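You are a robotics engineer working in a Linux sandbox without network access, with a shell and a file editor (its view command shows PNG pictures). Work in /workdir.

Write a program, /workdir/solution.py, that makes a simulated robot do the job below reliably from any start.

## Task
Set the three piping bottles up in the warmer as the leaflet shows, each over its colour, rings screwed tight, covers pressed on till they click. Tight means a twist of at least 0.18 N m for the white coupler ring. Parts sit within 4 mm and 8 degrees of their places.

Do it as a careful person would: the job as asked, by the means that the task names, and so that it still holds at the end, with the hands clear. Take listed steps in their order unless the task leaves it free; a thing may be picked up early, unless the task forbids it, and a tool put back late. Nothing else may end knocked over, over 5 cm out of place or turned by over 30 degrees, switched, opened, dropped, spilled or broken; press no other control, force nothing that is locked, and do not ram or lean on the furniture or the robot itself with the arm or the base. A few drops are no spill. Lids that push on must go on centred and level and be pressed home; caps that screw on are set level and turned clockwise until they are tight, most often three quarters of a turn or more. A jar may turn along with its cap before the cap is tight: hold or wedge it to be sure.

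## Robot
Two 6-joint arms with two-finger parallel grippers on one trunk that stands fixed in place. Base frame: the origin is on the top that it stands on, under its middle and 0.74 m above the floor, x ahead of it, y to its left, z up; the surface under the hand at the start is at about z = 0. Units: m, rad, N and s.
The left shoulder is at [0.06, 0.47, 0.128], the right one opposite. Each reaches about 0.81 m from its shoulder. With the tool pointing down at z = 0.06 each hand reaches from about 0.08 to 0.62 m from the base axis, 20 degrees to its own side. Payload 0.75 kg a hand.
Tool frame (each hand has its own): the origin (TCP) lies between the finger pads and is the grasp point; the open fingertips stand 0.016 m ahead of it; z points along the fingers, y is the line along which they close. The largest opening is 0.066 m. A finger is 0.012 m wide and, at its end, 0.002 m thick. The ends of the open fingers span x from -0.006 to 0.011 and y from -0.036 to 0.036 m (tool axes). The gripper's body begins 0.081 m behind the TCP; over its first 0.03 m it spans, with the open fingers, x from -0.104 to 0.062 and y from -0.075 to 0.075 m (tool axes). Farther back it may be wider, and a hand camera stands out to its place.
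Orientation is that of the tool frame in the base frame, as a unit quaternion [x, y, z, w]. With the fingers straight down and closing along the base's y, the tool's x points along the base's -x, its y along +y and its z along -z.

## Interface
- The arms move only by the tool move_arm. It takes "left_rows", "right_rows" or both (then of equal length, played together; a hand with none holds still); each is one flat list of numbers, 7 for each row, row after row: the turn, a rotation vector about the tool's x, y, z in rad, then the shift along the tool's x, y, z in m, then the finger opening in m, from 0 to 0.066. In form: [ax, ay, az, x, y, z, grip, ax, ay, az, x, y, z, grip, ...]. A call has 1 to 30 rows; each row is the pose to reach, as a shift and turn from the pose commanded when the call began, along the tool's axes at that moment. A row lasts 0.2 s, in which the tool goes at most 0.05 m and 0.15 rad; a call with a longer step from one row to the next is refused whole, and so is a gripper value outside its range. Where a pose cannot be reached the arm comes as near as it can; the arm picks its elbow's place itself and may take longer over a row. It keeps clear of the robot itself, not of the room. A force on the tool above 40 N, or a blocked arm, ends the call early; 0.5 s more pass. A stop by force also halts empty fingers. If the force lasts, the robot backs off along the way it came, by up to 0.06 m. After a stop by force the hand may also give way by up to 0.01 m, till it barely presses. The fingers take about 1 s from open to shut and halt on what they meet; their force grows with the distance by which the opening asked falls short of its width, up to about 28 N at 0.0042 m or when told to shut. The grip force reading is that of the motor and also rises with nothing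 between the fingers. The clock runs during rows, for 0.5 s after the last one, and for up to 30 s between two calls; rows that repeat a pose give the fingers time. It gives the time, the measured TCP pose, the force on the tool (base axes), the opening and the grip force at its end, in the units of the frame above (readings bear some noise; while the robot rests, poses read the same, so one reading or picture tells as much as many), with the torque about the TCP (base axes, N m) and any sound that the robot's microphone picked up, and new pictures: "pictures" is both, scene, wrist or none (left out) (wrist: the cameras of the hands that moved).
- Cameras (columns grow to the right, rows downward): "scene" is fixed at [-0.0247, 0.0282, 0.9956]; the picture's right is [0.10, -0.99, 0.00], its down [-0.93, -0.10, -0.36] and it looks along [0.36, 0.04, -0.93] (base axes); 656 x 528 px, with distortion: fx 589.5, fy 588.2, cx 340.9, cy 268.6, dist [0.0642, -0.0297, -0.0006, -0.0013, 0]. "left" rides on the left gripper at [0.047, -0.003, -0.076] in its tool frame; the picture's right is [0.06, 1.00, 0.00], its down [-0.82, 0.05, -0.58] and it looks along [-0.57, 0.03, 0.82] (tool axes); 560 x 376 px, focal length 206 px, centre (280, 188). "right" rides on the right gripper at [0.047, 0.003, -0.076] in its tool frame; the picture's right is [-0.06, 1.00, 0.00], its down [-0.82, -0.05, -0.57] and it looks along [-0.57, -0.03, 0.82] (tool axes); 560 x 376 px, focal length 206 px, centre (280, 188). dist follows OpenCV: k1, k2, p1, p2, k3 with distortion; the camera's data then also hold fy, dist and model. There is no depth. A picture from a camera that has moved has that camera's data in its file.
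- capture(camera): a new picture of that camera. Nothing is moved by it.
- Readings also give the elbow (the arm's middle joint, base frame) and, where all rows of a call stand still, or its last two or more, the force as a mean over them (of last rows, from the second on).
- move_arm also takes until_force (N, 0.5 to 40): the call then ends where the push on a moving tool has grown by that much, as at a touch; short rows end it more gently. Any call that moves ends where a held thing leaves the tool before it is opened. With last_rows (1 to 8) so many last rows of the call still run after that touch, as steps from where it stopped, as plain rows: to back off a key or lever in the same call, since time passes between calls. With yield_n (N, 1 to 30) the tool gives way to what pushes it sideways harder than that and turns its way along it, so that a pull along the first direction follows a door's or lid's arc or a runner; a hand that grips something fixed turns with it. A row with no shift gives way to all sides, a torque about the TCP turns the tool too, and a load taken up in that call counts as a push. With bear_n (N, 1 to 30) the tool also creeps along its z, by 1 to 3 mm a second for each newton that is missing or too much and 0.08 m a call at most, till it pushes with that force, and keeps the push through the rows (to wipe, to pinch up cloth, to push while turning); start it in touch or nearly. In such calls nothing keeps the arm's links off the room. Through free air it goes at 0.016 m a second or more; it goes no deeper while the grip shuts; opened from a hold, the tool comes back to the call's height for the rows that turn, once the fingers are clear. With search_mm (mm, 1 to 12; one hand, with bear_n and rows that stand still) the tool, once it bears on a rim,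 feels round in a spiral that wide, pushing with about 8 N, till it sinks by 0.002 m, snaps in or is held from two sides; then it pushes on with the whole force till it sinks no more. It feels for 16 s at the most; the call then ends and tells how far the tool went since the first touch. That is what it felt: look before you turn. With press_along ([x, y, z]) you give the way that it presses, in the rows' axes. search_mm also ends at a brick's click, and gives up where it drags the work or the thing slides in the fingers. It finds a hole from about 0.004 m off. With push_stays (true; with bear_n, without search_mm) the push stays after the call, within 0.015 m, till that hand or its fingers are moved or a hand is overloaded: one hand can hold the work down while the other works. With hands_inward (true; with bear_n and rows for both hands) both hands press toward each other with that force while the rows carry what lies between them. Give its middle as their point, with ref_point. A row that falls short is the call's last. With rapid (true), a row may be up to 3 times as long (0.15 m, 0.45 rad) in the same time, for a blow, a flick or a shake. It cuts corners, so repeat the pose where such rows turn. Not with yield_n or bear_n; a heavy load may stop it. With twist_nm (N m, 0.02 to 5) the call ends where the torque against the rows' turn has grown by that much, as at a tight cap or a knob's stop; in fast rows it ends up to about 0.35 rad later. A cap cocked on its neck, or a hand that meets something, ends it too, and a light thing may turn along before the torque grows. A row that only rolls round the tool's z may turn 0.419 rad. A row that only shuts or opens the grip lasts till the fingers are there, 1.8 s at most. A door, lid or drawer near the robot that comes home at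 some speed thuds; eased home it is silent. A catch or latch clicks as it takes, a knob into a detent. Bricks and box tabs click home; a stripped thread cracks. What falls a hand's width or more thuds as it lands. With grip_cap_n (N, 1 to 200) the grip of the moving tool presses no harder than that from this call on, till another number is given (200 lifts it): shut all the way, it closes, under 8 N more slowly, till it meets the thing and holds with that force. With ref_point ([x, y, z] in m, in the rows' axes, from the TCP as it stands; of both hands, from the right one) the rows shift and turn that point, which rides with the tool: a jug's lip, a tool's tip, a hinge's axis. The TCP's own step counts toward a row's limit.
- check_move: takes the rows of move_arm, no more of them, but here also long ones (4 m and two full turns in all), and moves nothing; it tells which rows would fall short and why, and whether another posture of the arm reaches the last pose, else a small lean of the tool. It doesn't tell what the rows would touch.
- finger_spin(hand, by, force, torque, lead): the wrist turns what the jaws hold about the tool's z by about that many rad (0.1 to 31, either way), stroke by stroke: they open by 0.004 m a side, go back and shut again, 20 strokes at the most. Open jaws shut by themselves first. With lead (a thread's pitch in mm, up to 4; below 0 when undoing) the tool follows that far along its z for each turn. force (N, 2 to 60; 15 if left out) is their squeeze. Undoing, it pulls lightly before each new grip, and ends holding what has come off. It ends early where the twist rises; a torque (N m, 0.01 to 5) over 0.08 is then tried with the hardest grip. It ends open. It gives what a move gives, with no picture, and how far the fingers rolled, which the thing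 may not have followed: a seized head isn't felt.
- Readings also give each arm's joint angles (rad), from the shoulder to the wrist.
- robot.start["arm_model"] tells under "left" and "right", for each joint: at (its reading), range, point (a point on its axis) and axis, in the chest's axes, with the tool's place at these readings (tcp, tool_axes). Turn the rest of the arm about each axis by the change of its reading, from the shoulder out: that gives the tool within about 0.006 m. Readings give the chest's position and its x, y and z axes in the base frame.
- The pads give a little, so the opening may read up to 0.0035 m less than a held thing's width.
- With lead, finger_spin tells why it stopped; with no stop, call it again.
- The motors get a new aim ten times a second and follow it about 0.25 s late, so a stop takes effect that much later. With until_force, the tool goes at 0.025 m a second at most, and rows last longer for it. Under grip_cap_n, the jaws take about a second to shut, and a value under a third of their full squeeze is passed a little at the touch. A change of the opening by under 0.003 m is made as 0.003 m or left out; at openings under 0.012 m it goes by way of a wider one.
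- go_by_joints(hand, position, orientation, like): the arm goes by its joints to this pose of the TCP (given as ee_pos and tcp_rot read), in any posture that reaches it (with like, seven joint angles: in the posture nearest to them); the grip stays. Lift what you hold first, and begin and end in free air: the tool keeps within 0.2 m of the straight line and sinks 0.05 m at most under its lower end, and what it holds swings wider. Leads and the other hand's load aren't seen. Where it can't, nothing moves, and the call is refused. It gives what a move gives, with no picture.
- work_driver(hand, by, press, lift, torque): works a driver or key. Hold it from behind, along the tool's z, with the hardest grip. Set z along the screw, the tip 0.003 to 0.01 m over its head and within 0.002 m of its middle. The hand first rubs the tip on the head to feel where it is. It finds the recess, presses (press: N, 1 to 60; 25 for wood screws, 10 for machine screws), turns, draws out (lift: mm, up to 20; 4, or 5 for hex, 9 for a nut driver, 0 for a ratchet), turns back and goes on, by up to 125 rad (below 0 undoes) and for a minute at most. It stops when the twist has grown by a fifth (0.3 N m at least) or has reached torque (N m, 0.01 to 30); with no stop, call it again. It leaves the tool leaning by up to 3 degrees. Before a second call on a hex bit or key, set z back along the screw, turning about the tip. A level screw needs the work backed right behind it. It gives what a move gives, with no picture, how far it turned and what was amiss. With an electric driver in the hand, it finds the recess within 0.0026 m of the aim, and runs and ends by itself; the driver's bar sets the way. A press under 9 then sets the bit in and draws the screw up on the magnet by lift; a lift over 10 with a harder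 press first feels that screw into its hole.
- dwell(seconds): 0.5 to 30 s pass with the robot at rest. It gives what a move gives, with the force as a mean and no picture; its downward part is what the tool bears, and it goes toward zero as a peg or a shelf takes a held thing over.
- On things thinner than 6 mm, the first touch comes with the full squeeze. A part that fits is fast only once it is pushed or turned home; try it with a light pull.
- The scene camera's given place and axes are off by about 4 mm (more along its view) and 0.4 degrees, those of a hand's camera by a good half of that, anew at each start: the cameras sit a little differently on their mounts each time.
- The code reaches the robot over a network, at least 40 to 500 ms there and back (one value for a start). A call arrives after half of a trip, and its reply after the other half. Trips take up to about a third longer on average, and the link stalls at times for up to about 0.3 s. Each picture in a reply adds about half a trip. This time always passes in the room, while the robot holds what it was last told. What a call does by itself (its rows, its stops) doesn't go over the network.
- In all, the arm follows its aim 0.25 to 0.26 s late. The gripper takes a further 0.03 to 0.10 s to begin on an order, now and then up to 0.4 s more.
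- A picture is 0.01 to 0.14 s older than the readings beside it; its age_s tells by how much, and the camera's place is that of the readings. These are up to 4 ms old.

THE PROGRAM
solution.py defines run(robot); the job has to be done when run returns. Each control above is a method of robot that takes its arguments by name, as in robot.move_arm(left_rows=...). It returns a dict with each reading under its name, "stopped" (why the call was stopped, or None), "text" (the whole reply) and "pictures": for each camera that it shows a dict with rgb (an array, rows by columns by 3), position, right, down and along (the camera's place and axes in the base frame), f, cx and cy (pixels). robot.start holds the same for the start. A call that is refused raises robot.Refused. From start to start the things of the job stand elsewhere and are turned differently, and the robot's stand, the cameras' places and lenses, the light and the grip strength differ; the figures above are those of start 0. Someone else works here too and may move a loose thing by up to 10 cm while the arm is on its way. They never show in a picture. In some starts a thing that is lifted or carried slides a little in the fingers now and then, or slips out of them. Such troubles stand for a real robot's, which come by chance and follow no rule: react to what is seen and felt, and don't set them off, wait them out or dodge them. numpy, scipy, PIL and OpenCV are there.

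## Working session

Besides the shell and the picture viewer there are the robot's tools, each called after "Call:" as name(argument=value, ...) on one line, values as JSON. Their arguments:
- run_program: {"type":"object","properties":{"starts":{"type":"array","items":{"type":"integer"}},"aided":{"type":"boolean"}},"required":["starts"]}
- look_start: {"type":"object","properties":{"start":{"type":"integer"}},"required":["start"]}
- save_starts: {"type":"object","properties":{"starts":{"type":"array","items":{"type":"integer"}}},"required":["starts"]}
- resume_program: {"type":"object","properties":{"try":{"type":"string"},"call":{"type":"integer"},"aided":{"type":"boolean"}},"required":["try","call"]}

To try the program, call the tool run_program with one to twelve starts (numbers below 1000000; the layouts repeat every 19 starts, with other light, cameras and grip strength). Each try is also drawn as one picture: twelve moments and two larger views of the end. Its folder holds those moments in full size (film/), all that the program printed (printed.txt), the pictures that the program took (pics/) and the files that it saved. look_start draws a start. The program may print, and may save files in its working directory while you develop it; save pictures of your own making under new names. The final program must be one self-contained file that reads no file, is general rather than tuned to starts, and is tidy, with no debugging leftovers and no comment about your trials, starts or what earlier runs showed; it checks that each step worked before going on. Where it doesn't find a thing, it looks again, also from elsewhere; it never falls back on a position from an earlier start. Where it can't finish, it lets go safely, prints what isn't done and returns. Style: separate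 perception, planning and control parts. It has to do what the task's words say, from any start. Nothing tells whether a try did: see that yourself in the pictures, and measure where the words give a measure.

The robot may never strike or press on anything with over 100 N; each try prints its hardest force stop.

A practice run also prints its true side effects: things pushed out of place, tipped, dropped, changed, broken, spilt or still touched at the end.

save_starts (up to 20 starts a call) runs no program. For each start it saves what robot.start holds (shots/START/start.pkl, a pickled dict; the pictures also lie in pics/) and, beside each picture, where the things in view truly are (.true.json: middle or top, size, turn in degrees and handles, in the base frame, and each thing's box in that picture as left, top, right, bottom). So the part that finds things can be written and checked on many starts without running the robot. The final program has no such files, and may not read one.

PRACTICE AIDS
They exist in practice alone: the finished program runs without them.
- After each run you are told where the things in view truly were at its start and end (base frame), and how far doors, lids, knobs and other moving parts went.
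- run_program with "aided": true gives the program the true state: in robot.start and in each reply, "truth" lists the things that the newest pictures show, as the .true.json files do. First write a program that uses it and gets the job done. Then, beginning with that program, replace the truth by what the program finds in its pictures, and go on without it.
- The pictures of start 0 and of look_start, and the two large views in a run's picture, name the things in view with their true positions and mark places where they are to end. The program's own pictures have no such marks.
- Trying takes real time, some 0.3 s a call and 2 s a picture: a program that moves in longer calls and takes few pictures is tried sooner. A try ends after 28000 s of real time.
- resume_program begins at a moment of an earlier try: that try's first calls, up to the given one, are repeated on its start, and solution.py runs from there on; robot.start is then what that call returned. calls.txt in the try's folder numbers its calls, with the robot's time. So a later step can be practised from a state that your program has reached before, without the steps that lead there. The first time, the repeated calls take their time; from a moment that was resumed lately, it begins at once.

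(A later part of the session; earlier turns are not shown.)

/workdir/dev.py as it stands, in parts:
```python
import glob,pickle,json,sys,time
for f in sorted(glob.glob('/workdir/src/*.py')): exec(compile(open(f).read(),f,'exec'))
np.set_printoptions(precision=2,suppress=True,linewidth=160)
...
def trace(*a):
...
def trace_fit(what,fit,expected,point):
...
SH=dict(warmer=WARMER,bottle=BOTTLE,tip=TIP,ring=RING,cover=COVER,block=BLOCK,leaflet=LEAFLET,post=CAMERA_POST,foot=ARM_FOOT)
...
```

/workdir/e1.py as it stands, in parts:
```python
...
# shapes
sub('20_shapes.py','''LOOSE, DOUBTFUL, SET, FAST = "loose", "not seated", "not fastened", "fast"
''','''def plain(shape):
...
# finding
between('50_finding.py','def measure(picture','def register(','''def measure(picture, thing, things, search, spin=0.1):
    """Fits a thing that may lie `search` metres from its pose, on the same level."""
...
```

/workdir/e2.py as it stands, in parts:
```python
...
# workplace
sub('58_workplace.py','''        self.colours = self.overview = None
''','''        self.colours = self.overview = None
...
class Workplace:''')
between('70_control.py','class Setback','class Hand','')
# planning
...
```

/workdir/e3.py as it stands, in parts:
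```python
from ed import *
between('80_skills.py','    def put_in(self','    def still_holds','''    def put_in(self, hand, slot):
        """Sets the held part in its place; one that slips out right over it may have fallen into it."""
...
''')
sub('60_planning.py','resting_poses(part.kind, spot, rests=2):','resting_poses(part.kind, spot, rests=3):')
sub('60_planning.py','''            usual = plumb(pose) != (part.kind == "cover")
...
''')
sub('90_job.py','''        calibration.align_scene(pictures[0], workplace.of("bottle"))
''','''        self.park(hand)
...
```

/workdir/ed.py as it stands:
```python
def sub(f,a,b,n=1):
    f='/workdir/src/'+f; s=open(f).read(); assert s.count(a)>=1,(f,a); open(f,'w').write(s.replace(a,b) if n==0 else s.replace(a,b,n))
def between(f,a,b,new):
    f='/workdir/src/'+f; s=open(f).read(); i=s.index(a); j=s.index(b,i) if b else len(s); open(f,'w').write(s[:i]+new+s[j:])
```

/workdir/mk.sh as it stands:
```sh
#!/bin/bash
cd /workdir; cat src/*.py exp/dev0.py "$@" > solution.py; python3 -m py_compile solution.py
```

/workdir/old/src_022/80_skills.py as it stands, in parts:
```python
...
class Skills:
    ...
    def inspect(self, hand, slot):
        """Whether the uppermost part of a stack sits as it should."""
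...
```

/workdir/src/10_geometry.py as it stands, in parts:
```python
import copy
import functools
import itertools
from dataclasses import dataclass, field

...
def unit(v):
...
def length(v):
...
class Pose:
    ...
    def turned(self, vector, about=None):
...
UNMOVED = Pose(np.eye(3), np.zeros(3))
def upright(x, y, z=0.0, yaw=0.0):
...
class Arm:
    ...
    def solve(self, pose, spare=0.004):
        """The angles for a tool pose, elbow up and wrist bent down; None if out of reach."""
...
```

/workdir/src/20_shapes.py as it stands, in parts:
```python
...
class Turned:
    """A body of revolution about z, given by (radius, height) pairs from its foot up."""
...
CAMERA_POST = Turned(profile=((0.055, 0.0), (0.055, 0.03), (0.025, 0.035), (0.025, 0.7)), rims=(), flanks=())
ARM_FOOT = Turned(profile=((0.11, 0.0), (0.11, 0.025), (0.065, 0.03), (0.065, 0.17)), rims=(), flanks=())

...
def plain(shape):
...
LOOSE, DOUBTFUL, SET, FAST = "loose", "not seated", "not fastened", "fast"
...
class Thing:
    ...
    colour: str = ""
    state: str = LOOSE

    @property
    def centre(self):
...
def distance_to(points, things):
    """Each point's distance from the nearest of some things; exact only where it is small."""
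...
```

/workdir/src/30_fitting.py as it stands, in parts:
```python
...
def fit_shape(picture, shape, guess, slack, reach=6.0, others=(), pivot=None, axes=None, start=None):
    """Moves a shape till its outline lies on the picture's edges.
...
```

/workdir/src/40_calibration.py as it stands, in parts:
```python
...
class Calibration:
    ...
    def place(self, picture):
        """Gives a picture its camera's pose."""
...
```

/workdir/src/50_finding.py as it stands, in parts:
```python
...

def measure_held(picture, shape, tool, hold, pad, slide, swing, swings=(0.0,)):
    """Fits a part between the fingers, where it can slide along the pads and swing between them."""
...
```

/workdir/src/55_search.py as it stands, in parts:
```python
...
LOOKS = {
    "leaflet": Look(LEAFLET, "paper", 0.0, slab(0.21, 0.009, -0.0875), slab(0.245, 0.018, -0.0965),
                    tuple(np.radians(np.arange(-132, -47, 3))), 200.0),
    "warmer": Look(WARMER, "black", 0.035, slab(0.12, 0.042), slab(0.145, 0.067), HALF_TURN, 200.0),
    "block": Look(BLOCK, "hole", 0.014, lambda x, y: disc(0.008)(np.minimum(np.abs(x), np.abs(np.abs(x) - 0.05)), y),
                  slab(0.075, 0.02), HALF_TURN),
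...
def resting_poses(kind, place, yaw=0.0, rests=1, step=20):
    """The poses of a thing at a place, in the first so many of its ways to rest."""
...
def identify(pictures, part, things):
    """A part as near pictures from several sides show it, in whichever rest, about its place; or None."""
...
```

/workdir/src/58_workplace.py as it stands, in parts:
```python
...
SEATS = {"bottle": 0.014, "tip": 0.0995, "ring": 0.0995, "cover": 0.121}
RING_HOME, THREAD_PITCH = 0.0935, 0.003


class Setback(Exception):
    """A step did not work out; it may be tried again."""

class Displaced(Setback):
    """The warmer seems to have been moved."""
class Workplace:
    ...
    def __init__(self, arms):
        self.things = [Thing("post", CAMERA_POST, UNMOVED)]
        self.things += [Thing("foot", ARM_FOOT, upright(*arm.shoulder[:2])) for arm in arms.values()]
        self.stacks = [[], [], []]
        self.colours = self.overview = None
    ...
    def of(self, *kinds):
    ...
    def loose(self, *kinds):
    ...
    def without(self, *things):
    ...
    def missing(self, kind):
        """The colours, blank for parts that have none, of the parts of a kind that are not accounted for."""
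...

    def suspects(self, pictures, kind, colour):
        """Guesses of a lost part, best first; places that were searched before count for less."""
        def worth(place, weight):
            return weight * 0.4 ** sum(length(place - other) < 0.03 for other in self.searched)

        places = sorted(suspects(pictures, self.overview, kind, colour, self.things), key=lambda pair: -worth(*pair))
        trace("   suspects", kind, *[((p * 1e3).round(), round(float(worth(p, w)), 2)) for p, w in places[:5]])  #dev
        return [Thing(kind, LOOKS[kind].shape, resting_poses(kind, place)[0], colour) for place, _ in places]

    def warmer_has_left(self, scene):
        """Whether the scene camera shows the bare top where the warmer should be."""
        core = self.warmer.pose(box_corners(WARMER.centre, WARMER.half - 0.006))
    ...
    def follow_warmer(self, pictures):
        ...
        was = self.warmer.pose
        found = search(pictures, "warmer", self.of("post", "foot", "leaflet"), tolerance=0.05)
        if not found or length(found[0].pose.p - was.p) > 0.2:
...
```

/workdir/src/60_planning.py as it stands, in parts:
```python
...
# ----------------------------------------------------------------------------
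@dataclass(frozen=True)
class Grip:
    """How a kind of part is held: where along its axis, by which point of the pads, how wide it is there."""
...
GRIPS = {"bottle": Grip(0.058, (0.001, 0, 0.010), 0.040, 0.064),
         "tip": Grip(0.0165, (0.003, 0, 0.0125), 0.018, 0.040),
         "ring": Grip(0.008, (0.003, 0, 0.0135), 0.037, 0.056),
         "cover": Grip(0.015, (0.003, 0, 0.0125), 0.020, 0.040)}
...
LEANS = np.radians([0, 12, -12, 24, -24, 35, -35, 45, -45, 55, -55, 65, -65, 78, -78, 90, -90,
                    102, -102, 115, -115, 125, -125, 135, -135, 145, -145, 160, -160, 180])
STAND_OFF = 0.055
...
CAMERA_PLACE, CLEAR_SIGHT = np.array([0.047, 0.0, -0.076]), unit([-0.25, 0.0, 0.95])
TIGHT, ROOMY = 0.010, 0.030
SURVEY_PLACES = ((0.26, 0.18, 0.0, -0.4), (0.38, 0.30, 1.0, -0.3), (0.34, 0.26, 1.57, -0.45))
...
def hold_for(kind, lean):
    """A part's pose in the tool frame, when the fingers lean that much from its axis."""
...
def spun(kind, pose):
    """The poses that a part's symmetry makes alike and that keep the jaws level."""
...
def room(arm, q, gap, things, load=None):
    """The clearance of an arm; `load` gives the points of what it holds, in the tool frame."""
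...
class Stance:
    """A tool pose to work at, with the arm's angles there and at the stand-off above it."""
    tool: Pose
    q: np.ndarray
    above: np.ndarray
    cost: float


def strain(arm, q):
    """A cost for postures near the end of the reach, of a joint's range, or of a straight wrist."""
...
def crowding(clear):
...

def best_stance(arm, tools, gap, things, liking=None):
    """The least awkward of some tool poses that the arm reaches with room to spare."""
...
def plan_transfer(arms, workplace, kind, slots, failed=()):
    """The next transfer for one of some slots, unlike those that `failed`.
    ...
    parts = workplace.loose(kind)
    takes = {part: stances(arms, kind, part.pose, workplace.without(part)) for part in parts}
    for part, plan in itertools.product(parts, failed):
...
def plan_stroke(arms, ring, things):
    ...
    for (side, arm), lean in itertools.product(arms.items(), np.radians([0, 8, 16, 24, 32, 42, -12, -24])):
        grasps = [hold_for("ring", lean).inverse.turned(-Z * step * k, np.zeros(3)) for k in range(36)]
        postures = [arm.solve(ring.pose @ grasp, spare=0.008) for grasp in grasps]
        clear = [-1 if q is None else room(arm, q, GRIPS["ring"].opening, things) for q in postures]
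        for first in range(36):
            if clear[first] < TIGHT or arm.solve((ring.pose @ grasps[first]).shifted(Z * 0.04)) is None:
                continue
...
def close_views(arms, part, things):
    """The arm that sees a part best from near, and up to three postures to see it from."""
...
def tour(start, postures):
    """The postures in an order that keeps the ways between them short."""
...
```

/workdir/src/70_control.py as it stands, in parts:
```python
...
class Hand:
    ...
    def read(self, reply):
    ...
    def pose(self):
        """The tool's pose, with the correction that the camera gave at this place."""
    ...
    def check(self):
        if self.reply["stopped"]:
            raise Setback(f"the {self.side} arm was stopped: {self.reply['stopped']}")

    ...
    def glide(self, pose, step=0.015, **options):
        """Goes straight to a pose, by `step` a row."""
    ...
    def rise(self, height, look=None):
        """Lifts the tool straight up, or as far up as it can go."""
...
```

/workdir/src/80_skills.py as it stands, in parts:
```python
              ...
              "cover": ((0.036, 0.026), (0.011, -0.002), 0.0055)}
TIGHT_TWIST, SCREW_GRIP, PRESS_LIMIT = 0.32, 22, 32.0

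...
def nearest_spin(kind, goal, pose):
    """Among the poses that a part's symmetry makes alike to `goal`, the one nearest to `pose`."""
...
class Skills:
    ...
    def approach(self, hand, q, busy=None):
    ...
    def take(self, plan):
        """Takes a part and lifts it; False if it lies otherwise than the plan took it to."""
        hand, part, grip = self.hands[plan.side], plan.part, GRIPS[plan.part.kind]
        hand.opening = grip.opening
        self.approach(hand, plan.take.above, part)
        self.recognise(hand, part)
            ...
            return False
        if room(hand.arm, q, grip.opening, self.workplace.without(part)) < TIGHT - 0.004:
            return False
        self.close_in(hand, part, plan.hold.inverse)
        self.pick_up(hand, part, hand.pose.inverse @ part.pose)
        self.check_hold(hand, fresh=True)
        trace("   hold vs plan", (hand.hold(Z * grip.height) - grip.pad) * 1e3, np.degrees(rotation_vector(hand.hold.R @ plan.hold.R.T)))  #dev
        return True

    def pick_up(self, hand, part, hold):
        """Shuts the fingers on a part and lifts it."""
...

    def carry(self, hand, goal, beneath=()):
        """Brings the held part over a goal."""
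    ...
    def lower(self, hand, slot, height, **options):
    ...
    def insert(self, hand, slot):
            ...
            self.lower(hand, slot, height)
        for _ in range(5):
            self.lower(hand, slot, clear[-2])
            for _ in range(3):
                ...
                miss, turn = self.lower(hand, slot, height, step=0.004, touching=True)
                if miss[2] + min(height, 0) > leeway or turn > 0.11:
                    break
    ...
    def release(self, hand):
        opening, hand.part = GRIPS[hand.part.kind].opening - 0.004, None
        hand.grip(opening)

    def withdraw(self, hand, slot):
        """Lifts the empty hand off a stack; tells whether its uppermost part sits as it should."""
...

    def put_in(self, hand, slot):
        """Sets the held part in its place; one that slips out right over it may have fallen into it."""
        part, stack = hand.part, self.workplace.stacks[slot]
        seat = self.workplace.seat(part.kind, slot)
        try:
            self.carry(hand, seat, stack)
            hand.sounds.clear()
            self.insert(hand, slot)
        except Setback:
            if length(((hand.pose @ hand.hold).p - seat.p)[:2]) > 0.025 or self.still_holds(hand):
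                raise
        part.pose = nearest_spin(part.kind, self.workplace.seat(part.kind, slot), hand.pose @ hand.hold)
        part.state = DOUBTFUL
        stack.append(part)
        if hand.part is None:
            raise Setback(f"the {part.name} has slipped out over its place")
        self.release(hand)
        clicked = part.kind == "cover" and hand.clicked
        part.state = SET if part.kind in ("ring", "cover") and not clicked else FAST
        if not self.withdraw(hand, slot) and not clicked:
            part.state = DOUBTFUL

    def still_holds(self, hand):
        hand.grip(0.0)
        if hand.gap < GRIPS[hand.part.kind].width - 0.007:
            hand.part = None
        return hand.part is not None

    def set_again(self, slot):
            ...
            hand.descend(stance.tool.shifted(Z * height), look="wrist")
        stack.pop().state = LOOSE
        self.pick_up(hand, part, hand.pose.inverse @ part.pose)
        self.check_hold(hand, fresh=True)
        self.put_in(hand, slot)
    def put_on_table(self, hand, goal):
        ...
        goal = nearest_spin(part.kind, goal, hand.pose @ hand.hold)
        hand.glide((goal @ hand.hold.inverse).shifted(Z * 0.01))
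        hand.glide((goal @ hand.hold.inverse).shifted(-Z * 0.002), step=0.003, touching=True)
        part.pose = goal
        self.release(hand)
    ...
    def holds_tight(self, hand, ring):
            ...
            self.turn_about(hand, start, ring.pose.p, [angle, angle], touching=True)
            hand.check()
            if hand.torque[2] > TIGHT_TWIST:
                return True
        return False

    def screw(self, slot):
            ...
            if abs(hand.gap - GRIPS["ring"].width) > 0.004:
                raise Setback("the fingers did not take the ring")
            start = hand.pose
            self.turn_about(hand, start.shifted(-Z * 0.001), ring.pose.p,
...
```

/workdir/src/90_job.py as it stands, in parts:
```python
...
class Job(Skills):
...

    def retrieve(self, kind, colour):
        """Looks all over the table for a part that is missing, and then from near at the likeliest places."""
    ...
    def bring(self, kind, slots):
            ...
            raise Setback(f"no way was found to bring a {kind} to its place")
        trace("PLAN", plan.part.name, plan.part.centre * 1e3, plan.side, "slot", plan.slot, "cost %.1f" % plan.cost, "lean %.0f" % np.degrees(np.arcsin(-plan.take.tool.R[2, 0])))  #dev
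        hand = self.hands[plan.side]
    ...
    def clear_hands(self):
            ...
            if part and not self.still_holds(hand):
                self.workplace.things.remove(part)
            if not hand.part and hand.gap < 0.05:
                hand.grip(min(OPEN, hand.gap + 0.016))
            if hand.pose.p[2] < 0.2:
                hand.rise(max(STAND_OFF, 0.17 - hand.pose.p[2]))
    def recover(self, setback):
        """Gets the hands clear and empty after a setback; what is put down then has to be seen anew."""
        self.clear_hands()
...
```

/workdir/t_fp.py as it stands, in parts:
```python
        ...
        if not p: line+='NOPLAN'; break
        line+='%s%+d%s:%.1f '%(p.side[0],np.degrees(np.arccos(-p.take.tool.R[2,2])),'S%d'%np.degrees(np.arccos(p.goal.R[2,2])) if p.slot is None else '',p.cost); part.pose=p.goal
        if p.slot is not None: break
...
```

```bash
cd /workdir; grep -n "liking\|'post'\|'foot'\|\"post\"\|\"foot\"" src/*.py dev.py | cut -c1-160; cat > /tmp/e.py <<'EOF'
import sys; sys.path.insert(0,'/workdir')
from ed import *
sub('10_geometry.py','import copy\n','import contextlib\nimport copy\n')
sub('10_geometry.py','from dataclasses import dataclass, field','from dataclasses import dataclass')
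sub('20_shapes.py','''ARM_FOOT = Turned''','''CORNER_WARE = Turned(profile=((0.15, 0.0), (0.15, 0.14)), rims=(), flanks=())
ARM_FOOT = Turned''')
sub('20_shapes.py','''    state: str = LOOSE
''','''    state: str = LOOSE
    doubts: int = 0
''')
# workplace
sub('58_workplace.py','''class Displaced(Setback):''','''class Stopped(Setback):
    """A move ended early."""


class Displaced(Setback):''')
between('58_workplace.py','''        self.things = [Thing("post"''','''        self.stacks = ''','''        self.shoulders = np.array([arm.shoulder[:2] for arm in arms.values()])
        self.things = [Thing("fixture", CAMERA_POST, UNMOVED)]
        for x, y in self.shoulders:
            self.things += [Thing("fixture", ARM_FOOT, upright(x, y)),
                            Thing("fixture", CORNER_WARE, upright(*FAR_CORNER * (1, np.sign(y))))]
''')
sub('58_workplace.py','''RING_HOME, THREAD_PITCH = 0.0935, 0.003
''','''RING_HOME, THREAD_PITCH = 0.0935, 0.003
# The arms keep out of the table's far corners, where kitchenware stands that the cameras hardly see.
FAR_CORNER, REACH = np.array([0.63, 0.66]), 0.72
''')
between('58_workplace.py','''    def suspects(self''','''    def warmer_has_left''','''    def suspects(self, pictures, kind, colour):
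        """Guesses of a lost part within reach, best first; places searched in vain count for less."""
        def worth(place, weight):
            return weight * 0.4 ** sum(length(place - other) < 0.03 for other in self.searched)

        places = sorted(suspects(pictures, self.overview, kind, colour, self.things), key=lambda pair: -worth(*pair))
        trace("   suspects", kind, *[((p * 1e3).round(), round(float(worth(p, w)), 2)) for p, w in places[:5]])  #dev
        return [Thing(kind, LOOKS[kind].shape, resting_poses(kind, place)[0], colour) for place, _ in places
                if np.linalg.norm(self.shoulders - place[:2], axis=1).min() < REACH]

''')
sub('58_workplace.py','self.of("post", "foot", "leaflet")','self.of("fixture", "leaflet")')
# planning
sub('60_planning.py','TIGHT, ROOMY = 0.010, 0.030','SCANT, TIGHT, ROOMY = 0.005, 0.010, 0.030')
sub('60_planning.py','''    tool: Pose
    q: np.ndarray
    above: np.ndarray
    cost: float
''','''    tool: Pose
    gap: float
    q: np.ndarray
    above: np.ndarray
    cost: float
    clear: float = 0.0
''')
between('60_planning.py','def best_stance(','@dataclass\nclass Transfer','''def best_stance(arm, tools, gap, things, least):
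    """The least awkward of some tool poses that the arm reaches with more than the `least` room."""
    options = []
    for tool in tools:
        q, above = arm.solve(tool), arm.solve(tool.shifted(Z * STAND_OFF))
        if q is not None and above is not None and np.abs(above - q).max() < 0.7:
            cost = strain(arm, above) + 0.8 * np.arccos(np.clip(-tool.R[2, 2], -1, 1)) ** 2
            options.append(Stance(tool, gap, q, above, cost))
    best = None
    for option in sorted(options, key=lambda stance: stance.cost):
        if best and best.cost <= option.cost:
            break
        option.clear = min(room(arm, q, gap, things) for q in (option.q, (option.q + option.above) / 2, option.above))
        option.cost += crowding(option.clear)
        if option.clear > least and (best is None or option.cost < best.cost):
            best = option
    return best


def stance_for(arm, kind, pose, hold, gap, things, least=TIGHT):
    tools = [place @ hold.inverse for place in spun(kind, pose)]
    return best_stance(arm, [tool for tool in tools if tool.R[2, 2] < -0.35], gap, things, least)


def stances(arms, kind, pose, things, gap=None, least=TIGHT):
    """For each arm and lean, the best stance at a part in some pose."""
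    options = {(side, lean): stance_for(arm, kind, pose, hold_for(kind, lean), gap or GRIPS[kind].opening, things, least)
               for (side, arm), lean in itertools.product(arms.items(), LEANS)}
    return {key: stance for key, stance in options.items() if stance}


def grasps(arms, part, things):
    """The stances to take a part from; one that lies near to something may need the fingers less open."""
    roomy, cramped = stances(arms, part.kind, part.pose, things), {}
    if distance_to(part.pose(part.shape.hull), things).min() < 0.025:
        cramped = stances(arms, part.kind, part.pose, things, GRIPS[part.kind].width + 0.009, SCANT)
    for stance in cramped.values():
        stance.cost += 2.0
    return cramped | roomy


''')
sub('60_planning.py','takes = {part: stances(arms, kind, part.pose, workplace.without(part)) for part in parts}','takes = {part: grasps(arms, part, workplace.without(part)) for part in parts}')
sub('60_planning.py','''        grasps = [hold_for("ring", lean)''','''        tools = [hold_for("ring", lean)''')
sub('60_planning.py','''[arm.solve(ring.pose @ grasp, spare=0.008) for grasp in grasps]''','''[arm.solve(ring.pose @ tool, spare=0.008) for tool in tools]''')
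sub('60_planning.py','grasps[first]','tools[first]',0)
# control
sub('70_control.py','''raise Setback(f"the {self.side} arm was stopped''','''raise Stopped(f"the {self.side} arm was stopped''')
# fitting
between('50_finding.py','def measure_held(',None,'''def measure_held(picture, shape, tool, hold, pad, slide, swing=0.002, swings=(0.0,)):
    """Fits a part between the fingers, where it can slide along the pads and swing between them."""
    guess, pivot = tool @ hold, tool(pad)
    fits = [fit_shape(picture, shape, guess, (slide, 0.0004, slide, 0.001, swing, 0.001), reach=3 + slide * 2500,
                      pivot=pivot, axes=tool.R, start=guess.turned(tool.R[:, 1] * angle, pivot)) for angle in swings]
    return max(fits, key=lambda fit: fit.score)
''')
# skills
sub('80_skills.py','TIGHT_TWIST, SCREW_GRIP, PRESS_LIMIT = 0.32, 22, 32.0','TIGHT_TWIST, SCREW_GRIP, PRESS_LIMIT, TOUCH = 0.32, 22, 32.0, 16.0')
sub('80_skills.py','''        hand.opening = grip.opening
        self.approach(hand, plan.take.above, part)''','''        hand.opening = plan.take.gap
        self.approach(hand, plan.take.above, part)''')
sub('80_skills.py','''room(hand.arm, q, grip.opening, self.workplace.without(part)) < TIGHT - 0.004''','''room(hand.arm, q, hand.opening, self.workplace.without(part)) < min(TIGHT, plan.take.clear) - 0.004''')
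sub('80_skills.py','''hand, part, grip = self.hands[plan.side], plan.part, GRIPS[plan.part.kind]''','''hand, part = self.hands[plan.side], plan.part
        grip = GRIPS[part.kind]  #dev''')
sub('80_skills.py','''        self.pick_up(hand, part, hand.pose.inverse @ part.pose)
        self.check_hold(hand, fresh=True)
''','''        self.pick_up(hand, part)
''',0)
between('80_skills.py','    def pick_up(','    def carry(','''    def pick_up(self, hand, part):
        """Shuts the fingers on a part, which squares it between them, and lifts it."""
        grip, hold = GRIPS[part.kind], hand.pose.inverse @ part.pose
        hand.grip(0.0)
        if abs(hand.gap - grip.width) > 0.007:
            self.workplace.things.remove(part)
            raise Setback(f"the fingers did not take the {part.name}")
        axis, waist = unit(hold.R[:, 2] * (1, 0, 1)), hold(Z * grip.height) * (1, 0, 1)
        hand.part, hand.hold = part, Pose(np.c_[np.cross(Y, axis), Y, axis], waist - axis * grip.height)
        hand.rise(STAND_OFF, look="wrist")
        self.check_hold(hand, fresh=True)

    def check_hold(self, hand, fresh=False):
        """Measures how the part sits between the fingers; that it has swung is believed on clear evidence only."""
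        part, grip = hand.part, GRIPS[hand.part.kind]
        if hand.gap < grip.width - 0.007:
            raise Setback(f"the {part.name} has slipped out")
        picture = hand.picture()
        shape, slide = (part.contour, 0.002) if fresh else (plain(part.shape), 0.0006)
        near = measure_held(picture, shape, hand.pose, hand.hold, grip.pad, slide)
        shifted = measure_held(picture, shape, hand.pose, hand.hold, grip.pad, 0.003)
        swung = measure_held(picture, shape, hand.pose, hand.hold, grip.pad, 0.003, 0.2, (-0.2, 0.0, 0.2))
        fit = near
        for other in (shifted, swung):
            if other.score > fit.score + 0.08 and other.score * other.count > 1.08 * fit.score * fit.count:
                fit = other
        trace_fit("held near", near, hand.pose @ hand.hold, hand.pose(grip.pad))  #dev
        if swung.score > near.score + 0.04: trace_fit("held far" + " TAKEN" * (fit is swung), swung, hand.pose @ hand.hold, hand.pose(grip.pad))  #dev
        if fit is shifted: trace_fit("held shifted TAKEN", shifted, hand.pose @ hand.hold, hand.pose(grip.pad))  #dev
        if fit.score > 0.35:
            hand.hold = hand.pose.inverse @ fit.pose

''')
sub('80_skills.py','''        for _ in range(5):
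            self.lower(hand, slot, clear[-2])''','''        for lenience in (0.0, 0.0, 0.002, 0.004, 0.004):
            self.lower(hand, slot, clear[-2])''')
sub('80_skills.py','> leeway or turn > 0.11','> leeway + lenience or turn > 0.11')
between('80_skills.py','    def put_in(','    def still_holds(','''    def put_in(self, hand, slot):
        """Sets the held part in its place; one that slips out right over it may have fallen into it.

        A ring catches the thread as soon as it is set; screwing tells whether it sits well.
        """
        part, stack = hand.part, self.workplace.stacks[slot]
        seat = self.workplace.seat(part.kind, slot)
        hand.sounds.clear()
        try:
            self.carry(hand, seat, stack)
            self.insert(hand, slot)
        except Setback:
            miss = (hand.pose @ hand.hold).p - seat.p
            if length(miss[:2]) > 0.025 or (length(miss) > 0.005 and self.still_holds(hand)):
                raise
        part.pose = nearest_spin(part.kind, self.workplace.seat(part.kind, slot), hand.pose @ hand.hold)
        part.state = SET if part.kind == "ring" else DOUBTFUL
        stack.append(part)
        if hand.part is None:
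            raise Setback(f"the {part.name} has slipped out over its place")
        self.release(hand)
        if part.kind == "cover" and hand.clicked:
            part.state = FAST
        if (self.withdraw(hand, slot) or part.doubts > 1) and part.state == DOUBTFUL:
            part.state = SET if part.kind == "cover" else FAST

''')
sub('80_skills.py','''        stack.pop().state = LOOSE
''','''        stack.pop().state = LOOSE
        part.doubts += 1
''')
sub('80_skills.py','''        hand.glide((goal @ hand.hold.inverse).shifted(Z * 0.01))
        hand.glide((goal @ hand.hold.inverse).shifted(-Z * 0.002), step=0.003, touching=True)
''','''        with contextlib.suppress(Stopped):
            hand.glide((goal @ hand.hold.inverse).shifted(Z * 0.01), until_force=TOUCH)
            hand.glide((goal @ hand.hold.inverse).shifted(-Z * 0.002), step=0.003, touching=True, until_force=TOUCH)
''')
sub('80_skills.py','''                raise Setback("the fingers did not take the ring")
''','''                hand.grip(opening)
                break
''')
sub('80_skills.py','''            hand.check()
        self.withdraw(hand, slot)
''','''            hand.check()
        if not self.withdraw(hand, slot) and ring.state != FAST:
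            ring.state = DOUBTFUL
''')
# job
between('90_job.py','    def retrieve(','        trace("PLAN"','''    def inspect(self, guess):
        """Looks from near at a place where a part may lie; tells whether it is there."""
        workplace = self.workplace
        workplace.things.append(guess)
        try:
            side, views = close_views(self.arms, guess, workplace.things)
            pictures = self.look_from(self.hands[side], tour(self.hands[side].q, views))
        except Setback:
            workplace.searched.append(guess.base)
            raise
        finally:
            workplace.things.remove(guess)
        part = identify(pictures, guess, workplace.things)
        if part:
            workplace.things.append(part)
        else:
            workplace.searched.append(guess.base)
        return part is not None

    def retrieve(self, kind, colour):
        """Looks all over the table for a part that is missing, and then from near at the likeliest places."""
        if not any(self.inspect(guess) for guess in self.workplace.suspects(self.look_around(), kind, colour)[:3]):
            raise Setback(f"a {kind} was not found")

    def bring(self, kind, slots):
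        for colour in self.workplace.missing(kind):
            return self.retrieve(kind, colour)
        plan = plan_transfer(self.arms, self.workplace, kind, slots, self.failed)
        if plan is None:
            self.workplace.things = self.workplace.without(*self.workplace.loose(kind))
            raise Setback(f"no way was found to bring a {kind} to its place")
''')
sub('90_job.py','''                self.workplace.things.remove(part)

    def attempt''','''                self.workplace.things.remove(part)
                self.inspect(part)

    def attempt''')
sub('90_job.py','what is put down then has to be seen anew','what is put down is then looked at anew')
EOF
python3 /tmp/e.py; ./mk.sh; sed -n 1,60p dev.py | cut -c1-220
```

```text
src/58_workplace.py:23:        self.things = [Thing("post", CAMERA_POST, UNMOVED)]
src/58_workplace.py:24:        self.things += [Thing("foot", ARM_FOOT, upright(*arm.shoulder[:2])) for arm in arms.values()]
src/58_workplace.py:82:        found = search(pictures, "warmer", self.of("post", "foot", "leaflet"), tolerance=0.05)
src/60_planning.py:75:def best_stance(arm, tools, gap, things, liking=None):
src/60_planning.py:82:            options.append(Stance(tool, q, above, cost + (liking(q) if liking else 0)))
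src/60_planning.py:94:def stance_for(arm, kind, pose, hold, gap, things, liking=None):
src/60_planning.py:96:    return best_stance(arm, [tool for tool in tools if tool.R[2, 2] < -0.35], gap, things, liking)
import glob,pickle,json,sys,time
for f in sorted(glob.glob('/workdir/src/*.py')): exec(compile(open(f).read(),f,'exec'))
np.set_printoptions(precision=2,suppress=True,linewidth=160)
from mont import mont
def draw(pic,items,scale=2,gamma=.7,crop=None):
    im=(255*(pic.rgb/255)**gamma).astype(np.uint8)[...,::-1].copy()
    im[pic.hidden>0]=im[pic.hidden>0]*.6+[60,0,0]
    im=cv2.resize(im,None,fx=scale,fy=scale,interpolation=cv2.INTER_CUBIC)
    for k,it in enumerate(items):
        o=visible_outline(pic,it[0],it[1],it[2] if len(it)>2 else ())
        for u in o.pixels: cv2.circle(im,tuple((((u+.5)*scale-.5)*16).round().astype(int).tolist()),10 if scale<4 else 16,[(0,255,0),(0,0,255),(255,255,0),(255,0,255)][k%4],-1,cv2.LINE_AA,4)
    if crop is not None:
        c,r=crop; x,y=int(c[0]*scale),int(c[1]*scale); r=int(r*scale); im=np.pad(im,((r,r),(r,r),(0,0))); x=min(max(x,0),im.shape[1]-2*r);y=min(max(y,0),im.shape[0]-2*r); im=im[y:y+2*r,x:x+2*r].copy()
    return im
def tcp(rep,s): return Pose(Rotation.from_quat(rep[s+'_tcp_rot']).as_matrix(),np.array(rep[s+'_ee_pos']))
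def truthpose(t): return upright(t['centre'][0],t['centre'][1],0,np.radians(t['yaw']))
def unpack(p): return {k:{**v,'rgb':cv2.imdecode(v['rgb'],1)} for k,v in p.items()}
def records(run):
    f=open(f'runs/{run}/log.pkl','rb'); out=[]
    while True:
        try: out.append(pickle.load(f))
        except EOFError: return out
def load(run):
    S=int(run.split('start')[-1]); st=pickle.load(open(f'shots/{S%19}/start.pkl','rb')); L={}; e=None
    for r in records(run):
        if 'n' in r: e=L[r['n']]=r
        elif 'fit' in r and e is not None: e.setdefault('fits',[]).append(r['fit'])
        elif 'start' in r: st={**r['start'],'pictures':unpack(r['start']['pictures'])}; L['start']=st
        elif 'scene' in r: L.setdefault('scenes',[]).append(r)
        elif 'shot' in r and e is not None: e['rep']['pictures']=r['shot']
    return L,{s:Arm(st,s) for s in SIDES}
def pic_of(e,A,mask=True):
    s=e['side']; T=A[s].pose(e['q']); P=Picture(unpack(e['rep']['pictures'])[s],s,e['raw'],e['rep'][s+'_finger_gap']); P.pose=T@Pose(*e['mount'])
    if mask:
        for h in Fingers(P.gap).hulls(): P.hidden|=P.silhouette(T(h),3)
    return P,T
RUNS=[f'016_start{S}' for S in (19,20,21,22,25,27,28,30,31,32,35,37)]
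def survey(run,final=True):
    L,A=load(run); cal=Calibration(L['start']); E=[e for k,e in L.items() if isinstance(k,int)]
    cal.state=(E[-1] if final else E[3])['state'].copy(); pics=[pic_of(e,A)[0] for e in E[2:] if e['rep']['pictures']]
    for P in pics: cal.place(P)
    T={}
    for tr in [L['start']['truth'],L['scenes'][0]['truth']]+[e['rep'].get('truth',[]) for e in E]:
        for t in tr: T[t['name'],round(t['centre'][0]*20+.013),round(t['centre'][1]*20+.013)]=t
    U=[]
    for t in T.values():
        if not any(u['name']==t['name'] and length(np.subtract(u['centre'],t['centre']))<.01 for u in U): U.append(t)
    return cal,Picture(unpack(L['scenes'][0]['scene'])['scene']),pics,truth_things(U,A)
exec(open('/workdir/exp/truth.py').read())
def world(S):
    st=pickle.load(open(f'shots/{S}/start.pkl','rb')); A={s:Arm(st,s) for s in SIDES}
    return st,A,truth_things(json.load(open(f'shots/{S}/pics/000_scene.true.json'))['things'],A)
LOUD=[0]
def trace(*a):
    if LOUD[0]: print(*a)
def trace_found(*a): pass
def trace_fit(what,fit,expected,point):
    if LOUD[0]: print('   fit',what,'%.2f n=%d'%(fit.score,fit.count),((fit.pose@expected.inverse)(point)-point)*1e3,np.degrees(rotation_vector(fit.pose.R@expected.R.T)))
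SH=dict(warmer=WARMER,bottle=BOTTLE,tip=TIP,ring=RING,cover=COVER,block=BLOCK,leaflet=LEAFLET,post=CAMERA_POST,foot=ARM_FOOT)
def place_of(e,A):
```

```bash
cd /workdir; cat > /tmp/e.py <<'EOF'
import sys; sys.path.insert(0,'/workdir')
from ed import *
between('90_job.py','    def inspect(','    def retrieve(','''    def inspect(self, guess):
        """Looks from near at a place where a part may lie; tells whether it is there."""
        workplace = self.workplace
        workplace.searched.append(guess.base)
        workplace.things.append(guess)
        try:
            side, views = close_views(self.arms, guess, workplace.things)
            pictures = self.look_from(self.hands[side], tour(self.hands[side].q, views))
        finally:
            workplace.things.remove(guess)
        part = identify(pictures, guess, workplace.things)
        if part:
            workplace.things.append(part)
            workplace.searched.pop()
        return part is not None

''')
EOF
python3 /tmp/e.py; sed -n 60,200p dev.py | cut -c1-240; cat exp/truth.py
```

```text
def place_of(e,A):
    W=Workplace(A); j=e['job']; W.things=[Thing(k,SH[k],Pose(R,p),c,f) for k,c,R,p,f in j['things']]; W.stacks=[[W.things[i] for i in s] for s in j['stacks']]; W.colours=j['colours']; return W
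def show(run,calls,cols=3,scale=1.2,fits=True,out='viz/m.png'):
    L,A=load(run); ims=[]
    for n in calls:
        e=L[n]; P,T=pic_of(e,A); P.pose=Pose(*e['job']['hands'][e['side']][4])@P.pose
        im=draw(P,[],scale=scale); cv2.putText(im,str(n)+' '+e['tag'],(5,18),0,.6,(0,255,255),1); ims.append(im)
    mont(ims,out,cols)
def falls(pattern='022*',kinds=STEPS):
    for f in sorted(glob.glob(f'runs/{pattern}/log.pkl')):
        run=f.split('/')[1]; R=records(run); L,A=load(run); scene=None; first=None
        for i,r in enumerate(R):
            if 'scene' in r and 'n' not in r:
                scene=r; first=first or r
            if 'dropped' in r:
                kind,colour,t,n0=r['dropped']; n1=next((x['dropped_end'] for x in R[i:] if 'dropped_end' in x),n0)
                if kind not in kinds or n1<=n0: continue
                pics=[pic_of(L[n],A)[0] for n in range(n0,n1) if L[n]['rep']['pictures']]
                S,O=[Picture(unpack(s['scene'])['scene']) for s in (scene,first)]
                for P in (S,O): P.pose=Pose(P.pose.R,L[n0]['job']['scene'])
                W=place_of(L[n0],A); W.overview=O
                yield dict(run=run,n=n0,kind=kind,colour=colour,t=t,c=np.array(t['centre']),pics=pics,scene=S,W=W,A=A)

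def truth_things(T,arms):
    out=[]
    for t in T:
        n=t['name']; c=np.array(t['centre']); yaw=np.radians(t['yaw'])
        for key,kind,shape in (('warmer','warmer',WARMER),('bottle','bottle',BOTTLE),('steel','tip',TIP),('ring','ring',RING),('cover','cover',COVER),('block','block',BLOCK),('leaflet','leaflet',LEAFLET)):
            if key in n:
                pose=resting(shape,c*(1,1,0),yaw,np.radians(t["tilt"])) if t["tilt"]>45 else upright(c[0],c[1],max(0,t['foot_top_z'][0]),yaw)
                out.append(Thing(kind,shape,pose,n.split()[0] if kind=='bottle' else '')); break
    out.append(Thing('post',CAMERA_POST,upright(0,0)))
    out+=[Thing('foot',ARM_FOOT,upright(*a.shoulder[:2])) for a in arms.values()]
    return out
```

```bash
cd /workdir; sed -i "s/^    out.append(Thing('post'.*$/    out+=Workplace(arms).things/; /out+=\[Thing('foot'/d" exp/truth.py
python3 - <<'EOF'
s=open('/workdir/dev.py').read()
s=s.replace("W.things=[Thing(k,SH[k],Pose(R,p),c,f) for k,c,R,p,f in j['things']];","FX=W.things; W.things=[Thing(k,SH[k] if k!='fixture' else min(FX,key=lambda t:length(t.pose.p-p)).shape,Pose(R,p),c,f) for k,c,R,p,f in j['things']];")
open('/workdir/dev.py','w').write(s)
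s=open('/workdir/t_fp.py').read()
s=s.replace("np.arccos(-p.take.tool.R[2,2])","np.arccos(np.clip(-p.take.tool.R[2,2],-1,1))").replace("np.arccos(p.goal.R[2,2])","np.arccos(np.clip(p.goal.R[2,2],-1,1))").replace("(p.side[0],np.deg","(p.side[0]+'c'*(p.take.gap<GRIPS[kind].opening),np.deg")
open('/workdir/t_fp.py','w').write(s)
EOF
nproc; free -g | head -2; (python3 t_plan.py 0 > /tmp/p0 2>&1 & python3 t_plan.py 1 > /tmp/p1 2>&1; wait); cat /tmp/p0 /tmp/p1
```

```text
2
               total        used        free      shared  buff/cache   available
Mem:               3           0           3           0           0           3
0 ok 0 20s
2 ok 1 12s
4 ok 0 25s
6 ok 0 14s
8 ok 2 20s
10 ok 0 16s
12 ok 2 16s
14 ok 1 20s
16 ok 0 12s
18 ok 1 15s
1 ok 1 23s
3 ok 1 19s
5 ok 2 34s
7 ok 2 20s
9 ok 0 18s
11 ok 1 20s
13 ok 1 10s
15 ok 1 19s
17 ok 2 14s
```

```bash
cd /workdir; (timeout 550 python3 t_fp.py 0 > /tmp/p0 2>&1 & timeout 550 python3 t_fp.py 1 > /tmp/p1 2>&1; wait); cat /tmp/p0 /tmp/p1 | grep -v "^$" | awk '{print}' | grep "NOPLAN\|not ident\|[lr]c[+-]\|Error\|Trace" ; cat /tmp/p0 /tmp/p1 | wc -l
```

```text
101 97 cover t90 [319  95] clear 22 | NOPLAN 3s
101 119 bottle not identified
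111 97 cover t90 [ 371 -114] clear 17 | rc+12S90:8.3 l+35:1.5  5s
97 60 ring t90 [233 116] clear 17 | lc+35:7.2  3s
70
```

```bash
cd /workdir; ./mk.sh exp/fumble.py exp/trouble.py
```

```text
(no output)
```

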